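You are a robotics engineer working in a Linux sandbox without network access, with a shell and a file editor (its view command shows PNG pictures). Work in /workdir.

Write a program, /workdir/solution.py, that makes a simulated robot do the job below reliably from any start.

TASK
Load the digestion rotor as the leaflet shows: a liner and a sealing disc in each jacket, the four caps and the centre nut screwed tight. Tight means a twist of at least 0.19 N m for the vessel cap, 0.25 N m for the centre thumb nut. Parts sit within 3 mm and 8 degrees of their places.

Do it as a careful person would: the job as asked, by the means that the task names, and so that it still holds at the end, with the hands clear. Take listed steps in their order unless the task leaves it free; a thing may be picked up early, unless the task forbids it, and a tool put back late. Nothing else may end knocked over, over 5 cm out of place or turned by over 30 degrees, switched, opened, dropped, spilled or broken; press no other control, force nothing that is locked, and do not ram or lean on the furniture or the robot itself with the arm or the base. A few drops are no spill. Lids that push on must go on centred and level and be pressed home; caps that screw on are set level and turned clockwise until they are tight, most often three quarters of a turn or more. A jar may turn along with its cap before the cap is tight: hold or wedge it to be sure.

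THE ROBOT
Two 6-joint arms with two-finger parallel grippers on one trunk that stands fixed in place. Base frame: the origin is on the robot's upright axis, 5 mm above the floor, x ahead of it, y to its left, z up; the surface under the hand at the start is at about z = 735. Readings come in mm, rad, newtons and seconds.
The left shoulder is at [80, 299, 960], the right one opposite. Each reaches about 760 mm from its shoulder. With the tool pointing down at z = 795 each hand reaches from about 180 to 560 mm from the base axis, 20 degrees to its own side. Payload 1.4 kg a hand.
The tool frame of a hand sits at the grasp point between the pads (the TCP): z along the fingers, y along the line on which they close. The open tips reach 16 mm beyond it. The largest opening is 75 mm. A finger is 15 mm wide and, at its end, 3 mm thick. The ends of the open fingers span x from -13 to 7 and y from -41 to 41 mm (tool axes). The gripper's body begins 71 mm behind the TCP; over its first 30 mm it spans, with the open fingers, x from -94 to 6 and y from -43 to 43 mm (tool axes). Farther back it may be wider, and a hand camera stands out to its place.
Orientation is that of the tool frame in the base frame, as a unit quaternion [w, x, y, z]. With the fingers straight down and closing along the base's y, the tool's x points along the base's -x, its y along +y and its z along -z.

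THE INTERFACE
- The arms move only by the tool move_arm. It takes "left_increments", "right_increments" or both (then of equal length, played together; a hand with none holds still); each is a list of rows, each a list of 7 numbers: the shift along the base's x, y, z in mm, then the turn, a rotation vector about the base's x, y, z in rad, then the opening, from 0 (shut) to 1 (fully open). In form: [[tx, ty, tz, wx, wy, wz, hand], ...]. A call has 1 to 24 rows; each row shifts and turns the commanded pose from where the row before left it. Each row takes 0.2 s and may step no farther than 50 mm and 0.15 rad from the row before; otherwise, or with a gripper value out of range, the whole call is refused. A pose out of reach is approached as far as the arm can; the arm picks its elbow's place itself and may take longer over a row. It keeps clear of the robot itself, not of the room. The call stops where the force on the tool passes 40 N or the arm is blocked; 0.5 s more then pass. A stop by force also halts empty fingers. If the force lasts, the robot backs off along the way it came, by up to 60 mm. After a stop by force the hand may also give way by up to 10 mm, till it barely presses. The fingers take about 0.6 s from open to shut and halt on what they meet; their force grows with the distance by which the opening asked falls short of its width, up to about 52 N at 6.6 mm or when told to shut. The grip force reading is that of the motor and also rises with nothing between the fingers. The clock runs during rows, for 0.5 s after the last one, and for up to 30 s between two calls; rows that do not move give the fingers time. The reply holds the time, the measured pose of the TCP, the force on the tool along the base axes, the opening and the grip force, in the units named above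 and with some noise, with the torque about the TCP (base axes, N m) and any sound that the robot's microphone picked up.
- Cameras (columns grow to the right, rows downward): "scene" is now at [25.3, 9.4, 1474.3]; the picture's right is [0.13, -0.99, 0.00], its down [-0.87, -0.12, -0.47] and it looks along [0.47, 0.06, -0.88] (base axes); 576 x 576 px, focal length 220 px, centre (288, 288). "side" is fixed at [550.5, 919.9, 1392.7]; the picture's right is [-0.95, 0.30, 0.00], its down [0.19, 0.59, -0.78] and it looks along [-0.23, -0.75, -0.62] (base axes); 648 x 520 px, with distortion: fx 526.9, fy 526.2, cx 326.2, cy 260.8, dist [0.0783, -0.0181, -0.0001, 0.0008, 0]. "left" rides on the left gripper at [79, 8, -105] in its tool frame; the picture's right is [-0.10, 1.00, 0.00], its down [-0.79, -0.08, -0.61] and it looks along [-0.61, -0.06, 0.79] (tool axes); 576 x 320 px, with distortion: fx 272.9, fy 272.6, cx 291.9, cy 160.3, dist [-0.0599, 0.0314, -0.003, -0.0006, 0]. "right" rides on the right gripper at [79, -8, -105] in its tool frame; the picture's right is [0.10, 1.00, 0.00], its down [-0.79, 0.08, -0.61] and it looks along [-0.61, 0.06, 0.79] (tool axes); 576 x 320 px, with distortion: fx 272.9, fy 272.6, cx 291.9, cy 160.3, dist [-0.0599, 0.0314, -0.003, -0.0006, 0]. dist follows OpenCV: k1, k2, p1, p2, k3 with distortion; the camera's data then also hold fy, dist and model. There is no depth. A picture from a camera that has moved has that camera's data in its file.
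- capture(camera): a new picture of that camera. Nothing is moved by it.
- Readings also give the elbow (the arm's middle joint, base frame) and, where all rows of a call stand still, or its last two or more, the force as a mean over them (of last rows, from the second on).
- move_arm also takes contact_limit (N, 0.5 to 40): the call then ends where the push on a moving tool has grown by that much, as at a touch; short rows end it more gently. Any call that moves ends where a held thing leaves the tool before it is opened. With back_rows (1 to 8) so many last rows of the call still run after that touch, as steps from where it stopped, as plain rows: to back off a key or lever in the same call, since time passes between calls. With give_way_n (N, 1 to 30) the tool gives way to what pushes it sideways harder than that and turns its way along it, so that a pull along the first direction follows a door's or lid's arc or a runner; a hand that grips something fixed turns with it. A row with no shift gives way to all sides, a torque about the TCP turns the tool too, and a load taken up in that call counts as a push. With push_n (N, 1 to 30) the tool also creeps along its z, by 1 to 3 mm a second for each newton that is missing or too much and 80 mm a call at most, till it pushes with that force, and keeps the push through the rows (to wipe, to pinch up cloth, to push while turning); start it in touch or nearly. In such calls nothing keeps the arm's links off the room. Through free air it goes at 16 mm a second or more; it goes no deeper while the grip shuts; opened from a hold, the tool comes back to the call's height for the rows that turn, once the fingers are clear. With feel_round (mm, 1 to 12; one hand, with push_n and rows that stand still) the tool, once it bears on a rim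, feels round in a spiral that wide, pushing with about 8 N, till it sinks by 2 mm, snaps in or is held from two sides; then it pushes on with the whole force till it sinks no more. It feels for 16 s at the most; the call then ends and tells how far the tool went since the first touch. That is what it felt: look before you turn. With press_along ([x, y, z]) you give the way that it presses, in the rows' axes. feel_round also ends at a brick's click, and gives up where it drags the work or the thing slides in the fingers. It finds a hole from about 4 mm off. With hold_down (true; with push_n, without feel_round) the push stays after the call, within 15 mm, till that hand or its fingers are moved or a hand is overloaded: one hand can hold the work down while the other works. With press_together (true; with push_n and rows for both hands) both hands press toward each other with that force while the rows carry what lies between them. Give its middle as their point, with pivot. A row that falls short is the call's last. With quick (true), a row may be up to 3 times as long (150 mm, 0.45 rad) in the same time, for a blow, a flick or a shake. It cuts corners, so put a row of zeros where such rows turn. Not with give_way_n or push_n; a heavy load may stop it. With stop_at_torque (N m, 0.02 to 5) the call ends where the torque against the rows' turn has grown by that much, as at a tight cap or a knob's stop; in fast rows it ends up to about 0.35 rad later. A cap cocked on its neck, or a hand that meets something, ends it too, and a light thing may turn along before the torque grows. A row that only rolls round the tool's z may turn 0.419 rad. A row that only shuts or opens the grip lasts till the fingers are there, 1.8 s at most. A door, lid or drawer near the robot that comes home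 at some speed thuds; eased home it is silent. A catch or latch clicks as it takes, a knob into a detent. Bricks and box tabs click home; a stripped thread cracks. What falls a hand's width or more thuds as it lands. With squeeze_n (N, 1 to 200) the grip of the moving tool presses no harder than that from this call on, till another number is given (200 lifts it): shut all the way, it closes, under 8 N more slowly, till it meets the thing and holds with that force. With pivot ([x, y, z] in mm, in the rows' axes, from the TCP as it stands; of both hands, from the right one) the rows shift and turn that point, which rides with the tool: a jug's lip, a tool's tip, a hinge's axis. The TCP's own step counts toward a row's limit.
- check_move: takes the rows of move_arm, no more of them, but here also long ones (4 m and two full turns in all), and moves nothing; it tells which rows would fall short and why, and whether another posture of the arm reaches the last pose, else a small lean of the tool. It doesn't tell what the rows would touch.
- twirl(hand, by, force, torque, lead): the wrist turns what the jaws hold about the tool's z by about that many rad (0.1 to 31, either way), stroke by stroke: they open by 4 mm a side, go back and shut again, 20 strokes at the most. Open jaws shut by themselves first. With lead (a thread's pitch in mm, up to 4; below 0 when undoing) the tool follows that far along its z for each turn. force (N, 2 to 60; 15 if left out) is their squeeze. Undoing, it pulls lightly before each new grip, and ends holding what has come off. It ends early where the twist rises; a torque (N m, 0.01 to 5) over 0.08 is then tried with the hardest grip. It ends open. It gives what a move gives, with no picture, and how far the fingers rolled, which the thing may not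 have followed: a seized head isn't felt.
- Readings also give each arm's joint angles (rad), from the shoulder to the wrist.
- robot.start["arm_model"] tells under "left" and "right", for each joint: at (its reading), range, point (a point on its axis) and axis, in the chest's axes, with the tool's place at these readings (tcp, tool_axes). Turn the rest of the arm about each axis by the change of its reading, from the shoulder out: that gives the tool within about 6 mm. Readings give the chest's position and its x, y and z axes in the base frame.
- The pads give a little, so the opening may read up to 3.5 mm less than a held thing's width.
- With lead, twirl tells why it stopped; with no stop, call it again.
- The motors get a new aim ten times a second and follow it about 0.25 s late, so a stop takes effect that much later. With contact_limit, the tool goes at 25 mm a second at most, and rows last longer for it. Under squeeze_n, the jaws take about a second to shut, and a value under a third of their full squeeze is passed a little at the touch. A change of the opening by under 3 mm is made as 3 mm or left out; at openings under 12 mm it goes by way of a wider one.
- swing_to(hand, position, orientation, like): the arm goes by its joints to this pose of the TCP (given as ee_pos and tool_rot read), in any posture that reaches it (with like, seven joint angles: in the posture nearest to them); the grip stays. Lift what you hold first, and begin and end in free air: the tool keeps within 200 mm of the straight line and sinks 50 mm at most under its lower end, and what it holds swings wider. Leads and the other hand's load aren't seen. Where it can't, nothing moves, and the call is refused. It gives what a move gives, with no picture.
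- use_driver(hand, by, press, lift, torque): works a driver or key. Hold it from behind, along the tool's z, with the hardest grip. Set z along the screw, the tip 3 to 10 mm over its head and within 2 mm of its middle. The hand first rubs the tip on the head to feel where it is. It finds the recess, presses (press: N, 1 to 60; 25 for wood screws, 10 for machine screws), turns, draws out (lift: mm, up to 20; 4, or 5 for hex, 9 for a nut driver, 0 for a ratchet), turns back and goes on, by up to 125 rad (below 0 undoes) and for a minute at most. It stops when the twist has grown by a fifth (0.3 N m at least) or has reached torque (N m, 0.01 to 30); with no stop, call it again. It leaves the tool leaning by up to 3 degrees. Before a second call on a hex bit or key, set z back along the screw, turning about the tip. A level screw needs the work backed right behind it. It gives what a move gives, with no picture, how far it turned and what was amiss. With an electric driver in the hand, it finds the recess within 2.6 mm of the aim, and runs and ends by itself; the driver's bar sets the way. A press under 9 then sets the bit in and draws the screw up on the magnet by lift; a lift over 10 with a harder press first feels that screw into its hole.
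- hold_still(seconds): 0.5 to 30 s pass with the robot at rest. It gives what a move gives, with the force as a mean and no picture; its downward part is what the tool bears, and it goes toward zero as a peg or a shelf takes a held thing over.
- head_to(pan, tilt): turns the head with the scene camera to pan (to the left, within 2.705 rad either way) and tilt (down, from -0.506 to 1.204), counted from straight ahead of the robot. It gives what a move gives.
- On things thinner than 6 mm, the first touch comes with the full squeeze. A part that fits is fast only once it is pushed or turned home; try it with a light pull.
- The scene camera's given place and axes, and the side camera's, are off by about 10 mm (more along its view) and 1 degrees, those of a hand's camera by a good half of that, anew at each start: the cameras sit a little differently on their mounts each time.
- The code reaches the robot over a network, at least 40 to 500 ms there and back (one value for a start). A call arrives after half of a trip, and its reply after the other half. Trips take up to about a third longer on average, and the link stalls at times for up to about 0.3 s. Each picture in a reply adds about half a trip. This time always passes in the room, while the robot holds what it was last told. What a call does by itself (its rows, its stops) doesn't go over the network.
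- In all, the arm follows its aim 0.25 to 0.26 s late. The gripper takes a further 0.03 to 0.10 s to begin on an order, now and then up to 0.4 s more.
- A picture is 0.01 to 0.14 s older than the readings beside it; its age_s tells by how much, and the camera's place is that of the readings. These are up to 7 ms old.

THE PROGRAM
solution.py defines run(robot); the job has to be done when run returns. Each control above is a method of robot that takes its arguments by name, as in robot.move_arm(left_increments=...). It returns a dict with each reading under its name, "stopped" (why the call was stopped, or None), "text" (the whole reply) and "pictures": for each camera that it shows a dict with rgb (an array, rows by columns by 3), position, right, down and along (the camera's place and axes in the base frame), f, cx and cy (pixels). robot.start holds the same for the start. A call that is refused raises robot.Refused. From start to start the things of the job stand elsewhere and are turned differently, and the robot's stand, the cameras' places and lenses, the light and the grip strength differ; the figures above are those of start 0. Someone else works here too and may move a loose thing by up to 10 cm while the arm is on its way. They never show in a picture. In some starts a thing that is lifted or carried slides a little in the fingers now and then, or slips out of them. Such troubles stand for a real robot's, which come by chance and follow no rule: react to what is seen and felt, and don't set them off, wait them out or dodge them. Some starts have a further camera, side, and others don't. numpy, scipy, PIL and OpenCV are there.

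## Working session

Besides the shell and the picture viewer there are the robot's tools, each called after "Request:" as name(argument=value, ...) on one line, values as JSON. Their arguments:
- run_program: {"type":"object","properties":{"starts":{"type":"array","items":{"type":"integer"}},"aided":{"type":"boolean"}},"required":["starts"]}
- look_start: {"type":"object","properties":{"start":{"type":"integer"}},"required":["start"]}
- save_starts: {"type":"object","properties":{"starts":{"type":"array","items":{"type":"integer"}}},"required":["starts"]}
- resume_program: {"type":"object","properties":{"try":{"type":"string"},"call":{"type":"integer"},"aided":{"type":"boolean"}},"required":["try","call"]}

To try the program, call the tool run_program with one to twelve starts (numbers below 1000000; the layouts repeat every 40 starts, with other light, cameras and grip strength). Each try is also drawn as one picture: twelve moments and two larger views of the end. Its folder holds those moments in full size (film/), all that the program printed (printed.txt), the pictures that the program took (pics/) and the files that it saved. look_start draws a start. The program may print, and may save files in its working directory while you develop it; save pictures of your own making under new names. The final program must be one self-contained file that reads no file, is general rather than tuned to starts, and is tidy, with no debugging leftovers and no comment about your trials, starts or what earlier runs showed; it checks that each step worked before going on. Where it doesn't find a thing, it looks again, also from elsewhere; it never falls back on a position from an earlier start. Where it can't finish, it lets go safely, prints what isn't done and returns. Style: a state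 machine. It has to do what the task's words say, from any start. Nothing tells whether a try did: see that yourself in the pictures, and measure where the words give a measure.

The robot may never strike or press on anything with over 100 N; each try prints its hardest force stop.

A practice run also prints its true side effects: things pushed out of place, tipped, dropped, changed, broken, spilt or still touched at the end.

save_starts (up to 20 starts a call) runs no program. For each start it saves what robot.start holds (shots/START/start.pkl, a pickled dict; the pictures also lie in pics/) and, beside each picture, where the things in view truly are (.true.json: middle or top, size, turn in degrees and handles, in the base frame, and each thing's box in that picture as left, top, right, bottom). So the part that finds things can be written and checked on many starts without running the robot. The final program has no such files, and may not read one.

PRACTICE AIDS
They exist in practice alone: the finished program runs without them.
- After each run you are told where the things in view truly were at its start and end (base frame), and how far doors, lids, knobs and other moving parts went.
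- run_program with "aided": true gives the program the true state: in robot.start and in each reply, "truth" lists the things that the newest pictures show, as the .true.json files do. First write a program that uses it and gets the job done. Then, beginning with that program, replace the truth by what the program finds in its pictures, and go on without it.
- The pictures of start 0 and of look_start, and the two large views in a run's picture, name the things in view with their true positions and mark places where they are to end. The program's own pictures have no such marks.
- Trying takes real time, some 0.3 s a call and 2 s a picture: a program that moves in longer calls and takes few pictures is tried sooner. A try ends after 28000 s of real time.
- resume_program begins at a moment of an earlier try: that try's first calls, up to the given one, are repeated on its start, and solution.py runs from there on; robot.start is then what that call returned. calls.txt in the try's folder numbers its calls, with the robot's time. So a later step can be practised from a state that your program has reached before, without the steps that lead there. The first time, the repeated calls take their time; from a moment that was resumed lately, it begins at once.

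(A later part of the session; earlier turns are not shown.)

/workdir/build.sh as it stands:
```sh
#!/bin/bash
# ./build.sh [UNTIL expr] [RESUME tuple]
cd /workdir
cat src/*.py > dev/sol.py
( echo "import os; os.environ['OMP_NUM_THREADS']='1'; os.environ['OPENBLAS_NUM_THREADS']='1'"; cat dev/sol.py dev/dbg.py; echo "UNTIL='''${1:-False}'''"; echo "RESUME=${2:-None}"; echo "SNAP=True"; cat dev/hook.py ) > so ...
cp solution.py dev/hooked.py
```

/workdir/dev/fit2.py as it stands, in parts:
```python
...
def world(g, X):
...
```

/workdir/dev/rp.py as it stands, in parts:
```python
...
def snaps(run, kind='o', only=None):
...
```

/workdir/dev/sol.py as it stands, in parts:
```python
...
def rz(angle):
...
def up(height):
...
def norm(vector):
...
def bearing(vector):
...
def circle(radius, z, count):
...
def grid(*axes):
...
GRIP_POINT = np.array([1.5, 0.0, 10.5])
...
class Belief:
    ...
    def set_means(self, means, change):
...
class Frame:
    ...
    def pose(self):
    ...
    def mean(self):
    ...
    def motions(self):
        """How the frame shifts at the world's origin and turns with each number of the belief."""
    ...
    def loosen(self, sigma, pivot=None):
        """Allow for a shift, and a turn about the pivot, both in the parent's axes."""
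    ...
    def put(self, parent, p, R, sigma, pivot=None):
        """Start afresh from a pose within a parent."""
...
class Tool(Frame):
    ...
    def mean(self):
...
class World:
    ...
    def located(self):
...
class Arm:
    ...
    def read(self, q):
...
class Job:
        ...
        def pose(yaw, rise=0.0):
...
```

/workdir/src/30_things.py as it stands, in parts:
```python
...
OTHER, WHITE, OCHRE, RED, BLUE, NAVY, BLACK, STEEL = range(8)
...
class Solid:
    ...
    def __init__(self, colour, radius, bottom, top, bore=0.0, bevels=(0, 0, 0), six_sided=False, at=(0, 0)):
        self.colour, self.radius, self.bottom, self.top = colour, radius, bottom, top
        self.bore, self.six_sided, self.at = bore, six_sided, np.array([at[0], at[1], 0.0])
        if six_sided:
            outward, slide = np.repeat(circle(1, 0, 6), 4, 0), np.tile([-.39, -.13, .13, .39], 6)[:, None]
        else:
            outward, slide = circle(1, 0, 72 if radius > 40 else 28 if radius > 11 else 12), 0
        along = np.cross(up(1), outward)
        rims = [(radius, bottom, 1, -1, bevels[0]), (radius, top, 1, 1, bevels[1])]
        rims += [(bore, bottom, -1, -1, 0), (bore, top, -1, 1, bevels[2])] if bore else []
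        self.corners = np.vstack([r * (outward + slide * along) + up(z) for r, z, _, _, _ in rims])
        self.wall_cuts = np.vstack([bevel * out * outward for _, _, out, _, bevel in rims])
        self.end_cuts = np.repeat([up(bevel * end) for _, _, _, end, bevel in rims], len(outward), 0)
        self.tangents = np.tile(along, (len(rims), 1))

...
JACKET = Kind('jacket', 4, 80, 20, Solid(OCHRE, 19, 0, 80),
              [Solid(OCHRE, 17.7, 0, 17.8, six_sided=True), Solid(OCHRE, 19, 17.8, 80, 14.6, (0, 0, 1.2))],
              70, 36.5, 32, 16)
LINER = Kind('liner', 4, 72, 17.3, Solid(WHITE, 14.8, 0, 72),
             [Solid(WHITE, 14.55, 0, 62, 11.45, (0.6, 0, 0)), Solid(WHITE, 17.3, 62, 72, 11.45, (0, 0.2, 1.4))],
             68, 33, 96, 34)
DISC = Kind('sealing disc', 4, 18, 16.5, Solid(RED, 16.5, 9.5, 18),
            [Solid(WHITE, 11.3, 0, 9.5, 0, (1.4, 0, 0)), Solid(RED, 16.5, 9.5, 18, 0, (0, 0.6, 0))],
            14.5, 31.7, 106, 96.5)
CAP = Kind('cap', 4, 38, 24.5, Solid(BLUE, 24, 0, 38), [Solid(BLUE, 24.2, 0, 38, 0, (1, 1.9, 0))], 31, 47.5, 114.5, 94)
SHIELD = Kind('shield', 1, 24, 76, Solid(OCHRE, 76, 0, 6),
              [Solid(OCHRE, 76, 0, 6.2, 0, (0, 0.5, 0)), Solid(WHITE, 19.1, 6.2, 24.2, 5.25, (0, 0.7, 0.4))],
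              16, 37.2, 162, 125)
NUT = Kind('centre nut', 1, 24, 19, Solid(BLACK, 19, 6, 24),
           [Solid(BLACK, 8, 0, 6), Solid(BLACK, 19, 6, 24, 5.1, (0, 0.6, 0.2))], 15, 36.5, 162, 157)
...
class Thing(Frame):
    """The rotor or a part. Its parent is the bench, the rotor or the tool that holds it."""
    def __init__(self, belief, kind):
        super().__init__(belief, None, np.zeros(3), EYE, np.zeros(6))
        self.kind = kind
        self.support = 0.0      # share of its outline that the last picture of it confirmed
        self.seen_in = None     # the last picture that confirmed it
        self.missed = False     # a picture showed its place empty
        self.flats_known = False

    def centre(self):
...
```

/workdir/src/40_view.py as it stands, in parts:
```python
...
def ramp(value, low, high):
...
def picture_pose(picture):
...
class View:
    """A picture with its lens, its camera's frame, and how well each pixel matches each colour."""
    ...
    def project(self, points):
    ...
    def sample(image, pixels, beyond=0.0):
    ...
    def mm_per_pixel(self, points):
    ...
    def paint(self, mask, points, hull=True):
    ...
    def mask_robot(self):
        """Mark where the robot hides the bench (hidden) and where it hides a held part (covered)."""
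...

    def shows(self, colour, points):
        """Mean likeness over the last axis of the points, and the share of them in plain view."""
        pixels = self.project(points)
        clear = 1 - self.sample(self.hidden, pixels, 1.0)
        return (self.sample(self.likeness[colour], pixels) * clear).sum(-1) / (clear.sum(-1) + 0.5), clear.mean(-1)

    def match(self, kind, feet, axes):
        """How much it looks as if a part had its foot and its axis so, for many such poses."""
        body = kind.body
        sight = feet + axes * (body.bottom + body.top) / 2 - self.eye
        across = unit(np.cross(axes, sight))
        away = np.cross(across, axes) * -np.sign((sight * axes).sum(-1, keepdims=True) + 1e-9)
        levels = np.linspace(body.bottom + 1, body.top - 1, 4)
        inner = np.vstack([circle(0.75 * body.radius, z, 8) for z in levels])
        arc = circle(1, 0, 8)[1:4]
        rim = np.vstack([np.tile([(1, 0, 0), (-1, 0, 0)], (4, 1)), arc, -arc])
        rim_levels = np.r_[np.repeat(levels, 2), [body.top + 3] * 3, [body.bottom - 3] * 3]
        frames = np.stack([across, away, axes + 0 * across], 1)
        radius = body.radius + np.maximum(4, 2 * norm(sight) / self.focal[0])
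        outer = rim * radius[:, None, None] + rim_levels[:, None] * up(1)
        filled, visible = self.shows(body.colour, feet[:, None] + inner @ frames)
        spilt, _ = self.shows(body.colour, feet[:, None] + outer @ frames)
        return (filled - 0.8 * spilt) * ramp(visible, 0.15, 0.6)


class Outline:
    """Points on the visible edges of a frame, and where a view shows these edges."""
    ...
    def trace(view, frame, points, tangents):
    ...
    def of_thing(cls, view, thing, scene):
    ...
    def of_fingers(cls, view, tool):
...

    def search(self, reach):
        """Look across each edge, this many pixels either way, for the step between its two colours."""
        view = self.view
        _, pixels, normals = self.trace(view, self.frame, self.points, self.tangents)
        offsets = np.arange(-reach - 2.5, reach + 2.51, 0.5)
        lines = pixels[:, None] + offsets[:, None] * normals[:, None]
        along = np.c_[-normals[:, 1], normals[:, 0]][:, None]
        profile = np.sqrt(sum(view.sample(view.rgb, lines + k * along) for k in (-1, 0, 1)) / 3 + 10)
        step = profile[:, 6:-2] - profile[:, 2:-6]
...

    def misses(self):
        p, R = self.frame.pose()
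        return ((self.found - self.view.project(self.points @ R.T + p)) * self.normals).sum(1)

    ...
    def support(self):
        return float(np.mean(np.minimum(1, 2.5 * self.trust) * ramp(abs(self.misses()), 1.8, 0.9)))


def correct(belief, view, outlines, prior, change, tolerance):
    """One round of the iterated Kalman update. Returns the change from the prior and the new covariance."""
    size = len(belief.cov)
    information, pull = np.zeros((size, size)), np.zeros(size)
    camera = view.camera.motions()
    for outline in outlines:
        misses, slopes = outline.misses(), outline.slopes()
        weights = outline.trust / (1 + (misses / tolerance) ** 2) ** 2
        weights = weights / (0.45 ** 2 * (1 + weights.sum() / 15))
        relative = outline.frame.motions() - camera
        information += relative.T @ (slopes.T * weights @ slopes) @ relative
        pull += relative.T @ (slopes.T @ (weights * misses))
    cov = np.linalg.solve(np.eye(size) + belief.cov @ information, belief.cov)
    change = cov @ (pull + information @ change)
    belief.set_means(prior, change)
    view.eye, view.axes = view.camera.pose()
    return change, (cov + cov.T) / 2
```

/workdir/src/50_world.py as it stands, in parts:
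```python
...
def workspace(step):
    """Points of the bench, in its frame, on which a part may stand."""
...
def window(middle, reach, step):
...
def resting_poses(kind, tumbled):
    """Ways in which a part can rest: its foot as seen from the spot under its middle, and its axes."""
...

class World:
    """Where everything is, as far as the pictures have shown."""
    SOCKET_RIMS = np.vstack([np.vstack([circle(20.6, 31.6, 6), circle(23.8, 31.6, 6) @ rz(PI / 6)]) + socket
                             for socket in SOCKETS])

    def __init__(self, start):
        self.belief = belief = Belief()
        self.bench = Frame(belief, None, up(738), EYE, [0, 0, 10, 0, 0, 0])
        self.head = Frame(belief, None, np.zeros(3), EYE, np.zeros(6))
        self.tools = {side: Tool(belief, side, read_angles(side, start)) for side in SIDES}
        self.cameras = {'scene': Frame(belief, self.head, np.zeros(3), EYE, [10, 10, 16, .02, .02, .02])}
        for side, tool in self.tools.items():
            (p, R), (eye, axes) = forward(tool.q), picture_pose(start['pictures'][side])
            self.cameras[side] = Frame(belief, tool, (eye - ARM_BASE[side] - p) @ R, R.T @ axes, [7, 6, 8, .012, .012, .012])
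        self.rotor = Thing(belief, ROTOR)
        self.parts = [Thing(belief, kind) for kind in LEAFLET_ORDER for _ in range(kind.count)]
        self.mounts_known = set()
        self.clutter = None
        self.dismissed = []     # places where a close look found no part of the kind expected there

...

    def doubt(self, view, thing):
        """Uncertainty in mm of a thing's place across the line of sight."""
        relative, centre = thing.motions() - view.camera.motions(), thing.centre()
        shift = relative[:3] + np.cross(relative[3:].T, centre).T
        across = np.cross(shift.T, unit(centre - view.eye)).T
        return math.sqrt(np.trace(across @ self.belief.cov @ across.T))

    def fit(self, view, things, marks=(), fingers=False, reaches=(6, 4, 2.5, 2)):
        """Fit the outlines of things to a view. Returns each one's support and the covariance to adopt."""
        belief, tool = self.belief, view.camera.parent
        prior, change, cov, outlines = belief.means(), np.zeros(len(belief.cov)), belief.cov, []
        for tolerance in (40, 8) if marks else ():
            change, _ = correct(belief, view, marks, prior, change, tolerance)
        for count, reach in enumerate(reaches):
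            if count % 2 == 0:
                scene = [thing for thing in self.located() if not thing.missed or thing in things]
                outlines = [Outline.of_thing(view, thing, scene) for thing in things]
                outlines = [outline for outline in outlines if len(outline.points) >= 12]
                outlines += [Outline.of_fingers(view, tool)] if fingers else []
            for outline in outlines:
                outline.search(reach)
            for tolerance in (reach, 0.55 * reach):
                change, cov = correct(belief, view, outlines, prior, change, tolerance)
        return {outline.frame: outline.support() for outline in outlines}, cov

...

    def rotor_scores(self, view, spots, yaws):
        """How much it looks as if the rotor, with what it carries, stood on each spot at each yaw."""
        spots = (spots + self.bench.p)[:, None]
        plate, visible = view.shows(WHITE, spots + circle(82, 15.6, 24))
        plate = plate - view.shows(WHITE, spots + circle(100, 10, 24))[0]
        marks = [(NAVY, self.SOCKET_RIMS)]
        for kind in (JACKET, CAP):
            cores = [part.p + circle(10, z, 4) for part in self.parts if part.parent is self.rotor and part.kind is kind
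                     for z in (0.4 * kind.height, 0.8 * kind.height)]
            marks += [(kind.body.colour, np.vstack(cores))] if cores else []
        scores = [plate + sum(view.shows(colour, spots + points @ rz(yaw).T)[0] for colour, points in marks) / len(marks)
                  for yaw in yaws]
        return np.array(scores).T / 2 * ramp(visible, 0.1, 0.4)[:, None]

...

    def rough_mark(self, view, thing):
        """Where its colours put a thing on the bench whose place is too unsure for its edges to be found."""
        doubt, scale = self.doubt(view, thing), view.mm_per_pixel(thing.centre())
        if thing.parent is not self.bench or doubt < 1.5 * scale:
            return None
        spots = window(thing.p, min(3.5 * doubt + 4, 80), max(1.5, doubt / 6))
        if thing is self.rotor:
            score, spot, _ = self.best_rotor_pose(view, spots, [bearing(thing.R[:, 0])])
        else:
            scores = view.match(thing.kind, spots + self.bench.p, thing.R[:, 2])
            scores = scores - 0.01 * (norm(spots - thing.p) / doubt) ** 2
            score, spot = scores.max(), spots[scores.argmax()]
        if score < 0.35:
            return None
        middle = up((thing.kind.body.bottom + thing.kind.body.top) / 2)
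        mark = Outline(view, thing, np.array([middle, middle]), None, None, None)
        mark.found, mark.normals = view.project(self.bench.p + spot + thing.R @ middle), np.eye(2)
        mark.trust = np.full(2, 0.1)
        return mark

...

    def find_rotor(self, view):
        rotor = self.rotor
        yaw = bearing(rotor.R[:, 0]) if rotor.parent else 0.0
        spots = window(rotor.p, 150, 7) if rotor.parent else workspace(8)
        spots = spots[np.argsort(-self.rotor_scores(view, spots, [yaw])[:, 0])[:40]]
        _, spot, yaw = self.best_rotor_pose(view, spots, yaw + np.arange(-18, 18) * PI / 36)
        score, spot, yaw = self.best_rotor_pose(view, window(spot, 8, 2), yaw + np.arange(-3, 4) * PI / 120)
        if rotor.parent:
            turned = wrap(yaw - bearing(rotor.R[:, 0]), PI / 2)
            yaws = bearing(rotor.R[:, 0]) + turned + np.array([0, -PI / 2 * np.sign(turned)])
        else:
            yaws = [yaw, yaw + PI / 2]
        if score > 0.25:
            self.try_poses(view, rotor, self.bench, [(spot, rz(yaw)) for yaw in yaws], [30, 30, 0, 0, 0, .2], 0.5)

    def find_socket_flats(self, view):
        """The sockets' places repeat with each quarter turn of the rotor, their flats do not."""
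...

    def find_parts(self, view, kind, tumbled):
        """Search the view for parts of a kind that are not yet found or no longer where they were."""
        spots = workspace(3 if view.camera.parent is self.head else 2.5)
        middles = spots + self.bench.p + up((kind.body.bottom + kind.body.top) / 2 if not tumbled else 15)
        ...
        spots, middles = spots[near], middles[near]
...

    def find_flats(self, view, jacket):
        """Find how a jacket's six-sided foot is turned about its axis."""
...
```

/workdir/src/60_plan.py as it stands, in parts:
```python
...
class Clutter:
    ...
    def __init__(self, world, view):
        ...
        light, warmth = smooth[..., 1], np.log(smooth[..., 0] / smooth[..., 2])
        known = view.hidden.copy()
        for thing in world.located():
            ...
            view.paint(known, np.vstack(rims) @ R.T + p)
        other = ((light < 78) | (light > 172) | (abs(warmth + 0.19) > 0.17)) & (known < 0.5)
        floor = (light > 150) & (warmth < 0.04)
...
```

View /workdir/v/a.png

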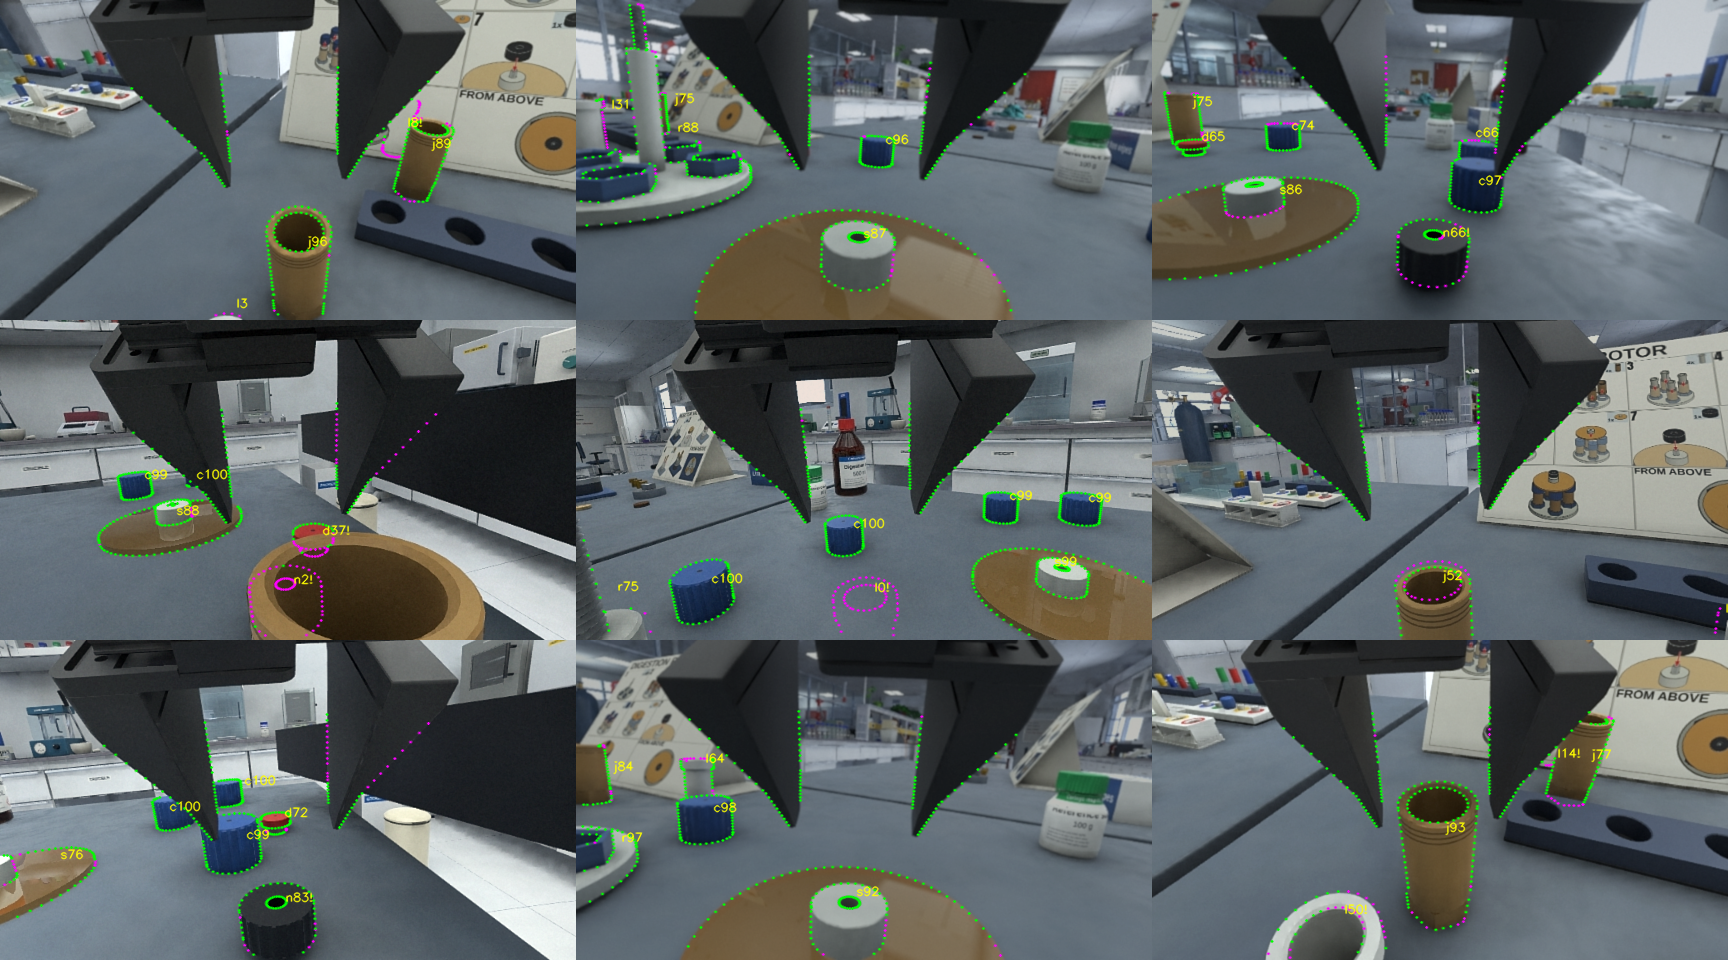

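```bash
cd /workdir/dev; cat > u6.py <<'E'
from rp import *
for n,j,(name,pic,a_,k,truth) in snaps('018_start7'):
    W=j.world
    if n in (3,5,85): print(n,[(t.kind.name[:3],t.p[:2].round()) for t in W.located()])
    if n==3: print([(t['name'][-5:],t['centre'][:2]) for t in truth])
    if n>3:
        cur={i:t.p[:2].copy() for i,t in enumerate(W.parts) if t.parent is W.bench}
        if n>5:
            for i in cur:
                if i not in last or norm(cur[i]-last[i])>25: print('before',n,W.parts[i].kind.name,last.get(i),cur[i])
            last.update(cur)
        else: last=cur
E
python3 u6.py; grep look ../runs/018_start7/out.txt | cut -c1-150 | head -24
```

```text
3 []
[('acket', [576.0, 156.0]), ('liner', [318.0, 425.0]), (' disc', [243.0, 116.0]), ('acket', [272.0, -12.0]), ('liner', [555.0, 356.0]), (' disc', [293.0, 338.0]), ('acket', [408.0, 449.0]), ('liner', [553.0, 12.0]), (' disc', [230.0, -174.0]), ('acket', [227.0, 255.0]), ('liner', [408.0, 149.0]), (' disc', [312.0, 119.0]), ('hield', [359.0, -287.0]), ('l cap', [451.0, -459.0]), ('l cap', [351.0, -509.0]), ('l cap', [616.0, -76.0])]
5 [('rot', array([438., -11.])), ('jac', array([245., 250.])), ('jac', array([431., 442.])), ('jac', array([285., -20.])), ('jac', array([596., 145.])), ('lin', array([340., 420.])), ('lin', array([427., 140.])), ('lin', array([573.,  -0.])), ('lin', array([671.,  55.])), ('sea', array([313., 331.])), ('sea', array([329., 111.])), ('sea', array([260., 109.])), ('sea', array([ 242., -183.])), ('cap', array([ 360., -522.])), ('cap', array([ 461., -473.])), ('cap', array([ 606., -259.])), ('cap', array([633., -90.])), ('shi', array([ 371., -299.])), ('cen', array([ 283., -106.]))]
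before 9 liner [660.4  58.9] [447.5  98.9]
before 14 cap [621.  -84.9] [ 595.  -100.9]
before 16 jacket [276.8 -15.4] [603.7 153.1]
before 16 cap [ 595.  -100.9] [616.  -82.3]
before 18 liner [442.7  99.8] [ 433.7 -106.3]
before 20 liner [407.6 146.9] [553.9 355. ]
before 45 jacket [603.1 153.7] [710.4 182.4]
85 [('rot', array([418.,  -3.])), ('jac', array([224., 255.])), ('jac', array([412., 443.])), ('jac', array([710., 186.])), ('jac', array([574., 154.])), ('lin', array([315., 425.])), ('lin', array([554., 357.])), ('lin', array([552.,  11.])), ('lin', array([ 434., -104.])), ('sea', array([290., 337.])), ('sea', array([308., 115.])), ('sea', array([238., 115.])), ('sea', array([ 227., -177.])), ('cap', array([ 350., -513.])), ('cap', array([ 450., -463.])), ('cap', array([ 590., -247.])), ('cap', array([615., -78.])), ('shi', array([ 357., -290.])), ('cen', array([ 266., -101.]))]
before 100 liner [ 433.6 -103.9] [548.7   8.3]
   #3 look scene cpu0.9 bench 731.0 rotor [437.7 -11.5] -1.530 r98 j99 j98 j89 j100 l100 l100 l100 l58 d100 d100 d100 d100 c99 c99 c99 c99 s99 n100
   #5 look right cpu0.3 bench 735.7 rotor [427.3  -5.6] 1.602 r84 j61 j40! l91 l82 d87 d93 c98
   #7 look right cpu0.4 bench 740.6 rotor [426.7  -6.5] 1.610 r86 j88 j40! l93 l89 l75 d79 d84 c90
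   #9 look right cpu0.4 bench 741.6 rotor [426.4  -6.4] 1.609 r87 j98 j73 j96 l82 l84 l5! d86 d87 c99
   #12 look left cpu1.0 bench 741.1 rotor [402.5 -11.9] 1.558 r86 j7! j95 l7! l32! l4! c99
   #14 look left cpu0.6 bench 741.2 rotor [417.2  -6.5] 1.629 r85 j75 j92 l17! l88 l0! d88 c100
   #16 look left cpu0.4 bench 742.9 rotor [418.4  -4.8] 1.620 r86 l17! l93 l77 d84 c95 n81
   #18 look left cpu0.1 bench 743.7 rotor [417.1  -4.6] 1.626 j97 l94
   #20 look left cpu0.1 bench 743.5 rotor [417.1  -4.6] 1.626 j87 l94
   #26 look left cpu0.0 bench 743.3 rotor [417.2  -4.7] 1.626 j79 l95
   #31 look left cpu0.2 bench 743.5 rotor [417.1  -4.5] 1.625 j24! j86 l45
   #33 look left cpu0.3 bench 743.4 rotor [417.5  -4.9] 1.625 j28! j79 l85
   #38 look left cpu0.2 bench 743.5 rotor [417.6  -4.9] 1.625 j70 j76 l88
   #45 look right cpu0.1 bench 742.1 rotor [417.4  -3. ] 1.628 j89 j97 d99 d98
   #47 look right cpu0.1 bench 742.2 rotor [417.6  -2.9] 1.628 j98 j96 d79 d89
   #53 look right cpu0.1 bench 742.5 rotor [417.6  -2.8] 1.627 j91 j96 d84 d99
   #58 look right cpu0.1 bench 742.5 rotor [417.5  -2.7] 1.627 j95 l80 d83 d92
   #60 look right cpu0.1 bench 742.3 rotor [417.7  -2.7] 1.627 j96 j93 l91 d82 d76 d82
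   #65 look right cpu0.1 bench 742.1 rotor [417.6  -2.6] 1.628 j97 j95 l76 d84 d94 d78
   #73 look left cpu0.1 bench 742.1 rotor [417.6  -2.5] 1.628 d92 s99 n82
   #75 look left cpu0.1 bench 742.3 rotor [417.6  -2.5] 1.628 d88 s94 n75
   #80 look left cpu0.1 bench 742.4 rotor [417.6  -2.5] 1.628 d100 s98 n72
   #85 look left cpu0.2 bench 742.4 rotor [417.6  -2.6] 1.628 d40! s91 n11!
   #87 look left cpu0.4 bench 742.1 rotor [417.7  -2.4] 1.629 r71 l0! d40! c99 c95 s99 n11!
```

```bash
cd /workdir; cat dev/t3.py | head -50; python3 - <<'E'
s=open('src/40_view.py').read()
a=s.index("    def search(self, reach):"); b=s.index("    def misses(self):")
s=s[:a]+'''    def quality(self, step, before, after):
        """How well a step in colour between two pixels suits each edge; the edges run along the first axis."""
        like = np.zeros((2, 2) + before.shape[:-1])
        for side in (0, 1):
            for colour in set(self.colours[:, side]) - {OTHER}:
                rows = self.colours[:, side] == colour
                like[side][:, rows] = self.view.sample(self.view.likeness[colour], np.array([before[rows], after[rows]]))
        first, second = self.colours[:, :1], self.colours[:, 1:]
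        fits_before = np.where(first == OTHER, 1 - 0.75 * like[1, 0], 0.15 + 0.85 * like[0, 0])
        fits_after = np.where(second == OTHER, 1 - 0.75 * like[0, 1], 0.15 + 0.85 * like[1, 1])
        fits = np.where(first == second, 0.6 * np.maximum(fits_before, fits_after), fits_before * fits_after)
        return ramp(norm(step), 0.35, 1.6) * fits * (self.darker[:, None] * step.sum(-1) <= 0)

    def scan(self, shifts, blur):
        """How well the outline suits the view, give or take so many pixels, after each of these shifts."""
        view = self.view
        placed, _, normals = self.trace(view, self.frame, self.points, self.tangents)
        pixels = view.project(placed[:, None] + shifts)
        before, after = pixels - blur * normals[:, None], pixels + blur * normals[:, None]
        step = np.sqrt(view.sample(view.rgb, after) + 10) - np.sqrt(view.sample(view.rgb, before) + 10)
        return self.quality(step, before, after).mean(0)

    def search(self, reach):
        """Look across each edge, this many pixels either way, for the step between its two colours."""
        view = self.view
        _, pixels, normals = self.trace(view, self.frame, self.points, self.tangents)
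        offsets = np.arange(-reach - 2.5, reach + 2.51, 0.5)
        lines = pixels[:, None] + offsets[:, None] * normals[:, None]
        along = np.c_[-normals[:, 1], normals[:, 0]][:, None]
        profile = np.sqrt(sum(view.sample(view.rgb, lines + k * along) for k in (-1, 0, 1)) / 3 + 10)
        step = profile[:, 6:-2] - profile[:, 2:-6]
        strength = norm(step)
        quality = self.quality(step, lines[:, :-8], lines[:, 8:])[:, 1:-1]
        quality *= (strength[:, 1:-1] >= strength[:, 2:]) & (strength[:, 1:-1] > strength[:, :-2])
        offsets = offsets[5:-5]
        best = (quality * np.sqrt(np.minimum(strength[:, 1:-1], 4)) * np.exp(-0.5 * (offsets / reach) ** 2)).argmax(1)
        rows = np.arange(len(best))
        a, b, c = (strength[rows, best + k] for k in range(3))
        shift = offsets[best] + np.clip(0.25 * (a - c) / np.minimum(a - 2 * b + c, -1e-6), -0.25, 0.25)
        self.found, self.normals = pixels + shift[:, None] * normals, normals
        self.trust = ramp(quality[rows, best], 0.05, 0.5)

'''+s[b:]
a=s.index("def correct(")
s=s[:a].rstrip()+'''

    def correct(self, prior, change, tolerance):
        """One round of the iterated Kalman update. Returns the change from the prior and the new covariance."""
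        belief, view = self.frame.belief, self.view
        misses, slopes = self.misses(), self.slopes()
        weights = self.trust / (1 + (misses / tolerance) ** 2) ** 2
        weights = weights / (0.45 ** 2 * (1 + weights.sum() / 15))
        relative = self.frame.motions() - view.camera.motions()
        information, spread = slopes.T * weights @ slopes, belief.cov @ relative.T
        gain = spread @ np.linalg.inv(np.eye(6) + information @ relative @ spread)
        change = gain @ (slopes.T @ (weights * misses) + information @ relative @ change)
        belief.set_means(prior, change)
        view.eye, view.axes = view.camera.pose()
        learnt = gain @ information @ spread.T
        return change, belief.cov - (learnt + learnt.T) / 2
'''
s=s.replace('''    def shows(self, colour, points):
        """Mean likeness over the last axis of the points, and the share of them in plain view."""
        pixels = self.project(points)
        clear = 1 - self.sample(self.hidden, pixels, 1.0)
''','''    def mask_of(self, things, margin):
        """The pixels that the robot or these things account for."""
        mask = self.hidden.copy()
        for thing in things:
            p, R = thing.pose()
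            for solid in thing.kind.solids:
                ends = (solid.bottom - margin / 2, solid.top + margin / 2)
                self.paint(mask, np.vstack([circle(solid.radius + margin, z, 16) + solid.at for z in ends]) @ R.T + p)
        return mask

    def shows(self, colour, points, mask):
        """Mean likeness over the last axis of the points, and the share of them that is not masked."""
        pixels = self.project(points)
        clear = 1 - self.sample(mask, pixels, 1.0)
''')
s=s.replace("def match(self, kind, feet, axes):","def match(self, kind, feet, axes, mask):").replace("inner @ frames)","inner @ frames, mask)").replace("outer @ frames)","outer @ frames, mask)")
s=s.replace('''        return float(np.mean(np.minimum(1, 2.5 * self.trust) * ramp(abs(self.misses()), 1.8, 0.9)))''','''        """The share of the outline that the view bears out."""
        return float(np.mean(np.minimum(1, 2.5 * self.trust) * ramp(abs(self.misses()), 1.8, 0.9)))''')
open('src/40_view.py','w').write(s)

s=open('src/30_things.py').read()
s=s.replace("np.repeat(circle(1, 0, 6), 4, 0), np.tile([-.39, -.13, .13, .39], 6)[:, None]","np.repeat(circle(1, 0, 6), 6, 0), np.tile(np.linspace(-.45, .45, 6), 6)[:, None]")
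s=s.replace("        self.missed = False     # a picture showed its place empty\n","")
open('src/30_things.py','w').write(s)

s=open('src/60_plan.py').read()
a=s.index("        known = view.hidden.copy()"); b=s.index("        other = ((light")
s=s[:a]+"        known = view.mask_of(world.located(), 10)\n"+s[b:]
open('src/60_plan.py','w').write(s)

s=open('src/50_world.py').read()
a=s.index("        self.parts = [Thing(belief, kind)"); b=s.index("    def doubt(")
s=s[:a]+'''        self.parts = []
        self.mounts_known = set()
        self.clutter = None
        self.dismissed = []     # kinds and places for which a close look found no such part

    def located(self):
        return [thing for thing in [self.rotor] + self.parts if thing.parent]

    def loose(self, kind):
        return [part for part in self.parts if part.parent is self.bench and part.kind is kind]

    def missing(self):
        """The kinds of which not all parts are located."""
        return [kind for kind in (SHIELD, JACKET, CAP, DISC, LINER, NUT)
                if sum(part.kind is kind for part in self.located()) < kind.count]

    def spare(self, kind):
        """A part of this kind that is not located."""
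        for part in self.parts:
            if part.kind is kind and not part.parent:
                return part
        self.parts.append(Thing(self.belief, kind))
        return self.parts[-1]

    def view(self, name, picture):
        if name == 'scene':
            self.head.p, self.head.R = picture_pose(picture)
        return View(picture, self.cameras[name], list(self.tools.values()), self.bench.p[2])

    def observe(self, name, picture):
        """Confirm and sharpen the places of the things in a picture, and forget those that are gone."""
        view, rotor, tool = self.view(name, picture), self.rotor, self.tools.get(name)
        if tool and tool.gap > 30 and all(part.parent is not tool for part in self.parts):
            self.fit_fingers(view)
        if rotor.parent is None or self.in_view(view, rotor) and self.confirm(view, rotor) is False:
            self.find_rotor(view)
        if tool and rotor.seen_in is view and not rotor.flats_known:
            self.find_socket_flats(view)
        for part in sorted(self.parts, key=lambda part: norm(part.centre() - view.eye)):
            if part.parent and self.in_view(view, part) and self.confirm(view, part) is False:
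                if part.parent is self.bench and self.gone(view, part):
                    part.parent = None
        return view

    def in_view(self, view, thing):
        offset = thing.centre() - view.eye
        return (view.camera.parent is self.head or norm(offset) < 480) and offset @ view.axes[:, 2] > 0.45 * norm(offset)

    def gone(self, view, part):
        """Whether the view shows much of a part's place, and nothing of its colour there."""
        body, (p, R) = part.kind.body, part.pose()
        points = np.vstack([circle(0.7 * body.radius, z, 8) for z in np.linspace(body.bottom, body.top, 5)]) @ R.T + p
        nearer = [thing for thing in self.located()
                  if thing is not part and norm(thing.centre() - view.eye) < norm(part.centre() - view.eye)]
        filled, visible = view.shows(body.colour, points, view.mask_of(nearer, 2))
        return visible > 0.5 and filled < 0.2

'''+s[b:]
a=s.index("    def fit(self"); b=s.index("    def rotor_scores(")
s=s[:a]+'''    def fit(self, view, frame, shift=None, reaches=(6, 4, 2.5, 2)):
        """Fit a thing or the fingers to a view, beginning with a shift. Leaves the belief as it was."""
        belief = self.belief
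        prior, change, cov, outline = belief.means(), np.zeros(len(belief.cov)), belief.cov, None
        if shift is not None:
            middle, (p, R) = up((frame.kind.body.bottom + frame.kind.body.top) / 2), frame.pose()
            mark = Outline(view, frame, np.array([middle, middle]), None, None, None)
            mark.found, mark.normals, mark.trust = view.project(p + R @ middle + shift), np.eye(2), np.ones(2)
            for _ in range(2):
                change, _ = mark.correct(prior, change, math.inf)
        for count, reach in enumerate(reaches):
            if count % 2 == 0:
                outline = Outline.of_fingers(view, frame) if isinstance(frame, Tool) else \\
                    Outline.of_thing(view, frame, self.located())
            if len(outline.points) < 16:
                break
            outline.search(reach)
            for tolerance in (reach, 0.55 * reach):
                change, cov = outline.correct(prior, change, tolerance)
        fitted = Fit(outline.support() if len(outline.points) >= 16 else 0.0, len(outline.points), belief.means(), cov)
        self.adopt(view, prior, belief.cov)
        return fitted

    def adopt(self, view, means, cov):
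        self.belief.cov = cov
        self.belief.set_means(means, np.zeros(len(cov)))
        view.eye, view.axes = view.camera.pose()

    def accept(self, view, thing, fitted):
        self.adopt(view, fitted.means, fitted.cov)
        thing.support, thing.seen_in = fitted.support, view

    def fit_fingers(self, view):
        """Learn how the camera sits on its hand from where it shows the fingers."""
        camera, tool = view.camera, view.camera.parent
        if tool.side not in self.mounts_known:
            outline = Outline.of_fingers(view, tool)
            placed, _, normals = Outline.trace(view, tool, outline.points, outline.tangents)
            dark = ramp(view.rgb.max(2), 105, 65)
            for step, margin in ((2.5, 7), (0.7, 3)):
                shifts = step * grid(*[np.arange(-8, 9)] * 3)
                pixels = view.project(placed - (shifts @ tool.pose()[1].T)[:, None])
                inward = margin * normals * outline.darker[:, None]
                scores = (view.sample(dark, pixels + inward) - view.sample(dark, pixels - inward)).mean(1)
                camera.p = camera.p + shifts[np.argmax(scores - (norm(shifts) / 200) ** 2)]
                view.eye, view.axes = camera.pose()
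        fitted = self.fit(view, tool, reaches=(3, 2) if tool.side in self.mounts_known else (8, 6, 4, 3, 2))
        if fitted.support > 0.6:
            self.adopt(view, fitted.means, fitted.cov)
            self.mounts_known.add(tool.side)
        view.mask_robot()

'''+s[b:]
s=s.replace("circle(82, 15.6, 24))","circle(82, 16, 24), view.hidden)").replace("circle(100, 10, 24))[0]","circle(100, 10, 24), view.hidden)[0]")
s=s.replace('''        scores = [plate + sum(view.shows(colour, spots + points @ rz(yaw).T)[0] for colour, points in marks) / len(marks)
                  for yaw in yaws]
''','''        scores = [plate + np.mean([view.shows(colour, spots + points @ rz(yaw).T, view.hidden)[0]
                                   for colour, points in marks], 0) for yaw in yaws]
''')
a=s.index("    def rough_mark("); b=s.index("    def find_rotor(")
s=s[:a]+'''    def rough_shift(self, view, thing, outline):
        """Where a thing seems to be if its place is too unsure for its edges to be found at once."""
        doubt, scale = self.doubt(view, thing), view.mm_per_pixel(thing.centre())
        if thing.parent is not self.bench or doubt < 1.5 * scale:
            return None
        step = max(1.5 * scale, doubt / 7)
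        shifts = window(np.zeros(3), min(3.5 * doubt + 4, 80), step)
        if thing is self.rotor and doubt > 5:
            scores = self.rotor_scores(view, thing.p + shifts, [bearing(thing.R[:, 0])])[:, 0]
        else:
            scores = outline.scan(shifts, step / scale)
        return shifts[np.argmax(scores - 0.01 * (norm(shifts) / doubt) ** 2)]

    def confirm(self, view, thing):
        """Look for a thing at or near its place. True if it is there, False if not, None if the place is hidden."""
        held = isinstance(thing.parent, Tool)
        outline = Outline.of_thing(view, thing, self.located())
        if len(outline.points) < 20 or held and thing.parent is not view.camera.parent:
            return None
        if held:
            drift, pivot = np.array([.6, .06, .6, .003, .02, .003]), GRIP_POINT
        elif thing.parent is self.bench:
            drift, pivot = np.array([.3, .3, 0, 0, 0, .004]), None
        else:
            drift, pivot = np.array([.05, .05, .1, .001, .001, .002]), None
        cov, fits = self.belief.cov, []
        for scale in (1, 20):
            self.belief.cov = cov.copy()
            thing.loosen(scale * drift, pivot)
            fits.append(self.fit(view, thing, self.rough_shift(view, thing, outline),
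                                 (6, 4, 2.5, 2) if scale == 1 else (12, 9, 6, 4, 2.5, 2)))
            if fits[0].support > 0.75:
                break
        self.belief.cov = cov
        best = fits[-1] if fits[-1].support > max(0.6, fits[0].support + 0.12) else fits[0]
        if best.support > 0.5:
            self.accept(view, thing, best)
        return best.support > 0.5

    def try_poses(self, view, thing, parent, poses, sigma, needed, pivot=None):
        """Fit a thing from each of several poses and keep the best, if its outline has the needed support."""
        belief = self.belief
        former, means, cov, fits = thing.parent, belief.means(), belief.cov, []
        for p, R in poses:
            belief.cov = cov.copy()
            thing.put(parent, p, R, sigma, pivot)
            fits.append(self.fit(view, thing, reaches=(9, 6, 4, 3, 2.5, 2)[2 * (view.camera.parent is self.head):]))
        best = max(fits, key=lambda fitted: fitted.support * min(1, fitted.count / 32))
        if best.support * min(1, best.count / 32) < needed:
            thing.parent = former
            self.adopt(view, means, cov)
            return False
        self.accept(view, thing, best)
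        return True

'''+s[b:]
a=s.index("    def find_parts("); b=s.index("    def find_flats(")
s=s[:a]+'''    def find_parts(self, view, kind, tumbled=False):
        """Search the view for parts of a kind that are not located."""
        from_head, mask = view.camera.parent is self.head, view.mask_of(self.located(), 1)
        spots = workspace(3 if from_head else 2.5)
        middles = spots + self.bench.p + up(15 if tumbled else (kind.body.bottom + kind.body.top) / 2)
        near = (view.mm_per_pixel(middles) < 1.7) | from_head
        probes = middles[near, None] + circle(0.5 * kind.body.radius, 0, 3)
        spots = spots[near][view.shows(kind.body.colour, probes, mask)[0] > 0.3]
        taken = [(other.centre(), other.kind.radius + kind.radius - 8) for other in self.located() if other.parent is self.bench]
        for place, radius in taken + [(place, 20) for dismissed, place in self.dismissed if dismissed is kind and from_head]:
            spots = spots[norm(spots[:, :2] - place[:2]) > radius]
        spots, poses = spots[::len(spots) // 6000 + 1], resting_poses(kind, tumbled)
        scores = np.array([view.match(kind, self.bench.p + spots + foot, R[:, 2], mask) for foot, R in poses]).T
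        for _ in range(kind.count + 8):
            if kind not in self.missing() or not scores.size or scores.max() < 0.25:
                return
            here = np.flatnonzero(norm(spots - spots[scores.max(1).argmax()]) < kind.radius + 15)
            local = scores[here]
            ranked = [0] + [k for k in np.argsort(-local.max(0))[:5] if k and local[:, k].max() > local.max() - 0.15]
            guesses = [(spots[here[local[:, k].argmax()]] + poses[k][0], poses[k][1]) for k in ranked]
            part = self.spare(kind)
            part.flats_known = False
            needed = (0.78 if from_head else 0.66) + 0.3 * max(0.0, 0.6 - local.max())
            self.try_poses(view, part, self.bench, guesses, [20, 20, .2, .003, .003, .3], needed)
            scores[here] = 0

'''+s[b:]
s=s.replace('''class World:
''','''Fit = namedtuple('Fit', 'support count means cov')


class World:
''')
s=s.replace("circle(20.6, 31.6, 6), circle(23.8, 31.6, 6)","circle(20.6, 32, 6), circle(23.8, 32, 6)")
open('src/50_world.py','w').write(s)
E
./build.sh; python3 - <<'E'
import pickle
d=pickle.load(open('/workdir/runs/013_start3/log.pkl','rb')); print(type(d),len(d)); 
for x in d: print(type(x), [ (k if not isinstance(k,dict) else list(k)[:3]) if isinstance(k,(str,dict)) else type(k) for k in x][:5])
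E
```

```text
import os; os.environ['OMP_NUM_THREADS']='1'
import sol as S; from sol import *
import pickle, sys, json, glob, time
from dbg import *
np.set_printoptions(precision=0,suppress=True,linewidth=200)
LAY={}
for k in range(40):
    d=pickle.load(open(f'../shots/{k}/start.pkl','rb')); T=[]
    for f in glob.glob(f'../shots/{k}/pics/*.true.json'):
        for t in json.load(open(f))['things']:
            if all(t['centre']!=u['centre'] for u in T): T.append(t)
    W=World(d)
    for n in ('scene','right','left'): v=W.observe(n,d['pictures'][n])
    out=[];E=[]
    for p in W.loose():
        c=[np.array(t['centre'])-p.centre() for t in T if NAMES.get(t['name'])==p.kind.name]
        e=min(c,key=norm) if c else np.full(3,99)
        if norm(e)<25: E.append(e)
        if p.support<.8 or (norm(e)>25 and p.kind not in (CAP,NUT)): out.append('%s%d:%d'%(p.kind.name.split()[-1][0],100*p.support,norm(e)))
    e=np.median(E,0)
    print(k,e,'rotor',W.rotor.p[:2],'%.2f %.2f'%(bearing(W.rotor.R[:,0])%PI,W.rotor.support),len(W.mounts_known),''.join(p.kind.name.split()[-1][0] for p in W.wanted()),*out)
    LAY[k]=dict(z=T[0]['foot_top_z'][0],rotor=W.rotor.p+e*[1,1,0],yaw=bearing(W.rotor.R[:,0]),T=T,found=[(p.kind.name,p.p+e*[1,1,0],p.support) for p in W.loose()])
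pickle.dump(LAY,open('lay.pkl','wb'))
<class 'list'> 3
<class 'dict'> ['tag', 'cam', 'side', 'pic', 'q']
<class 'dict'> ['tag', 'cam', 'side', 'pic', 'q']
<class 'dict'> ['tag', 'cam', 'side', 'pic', 'q']
```

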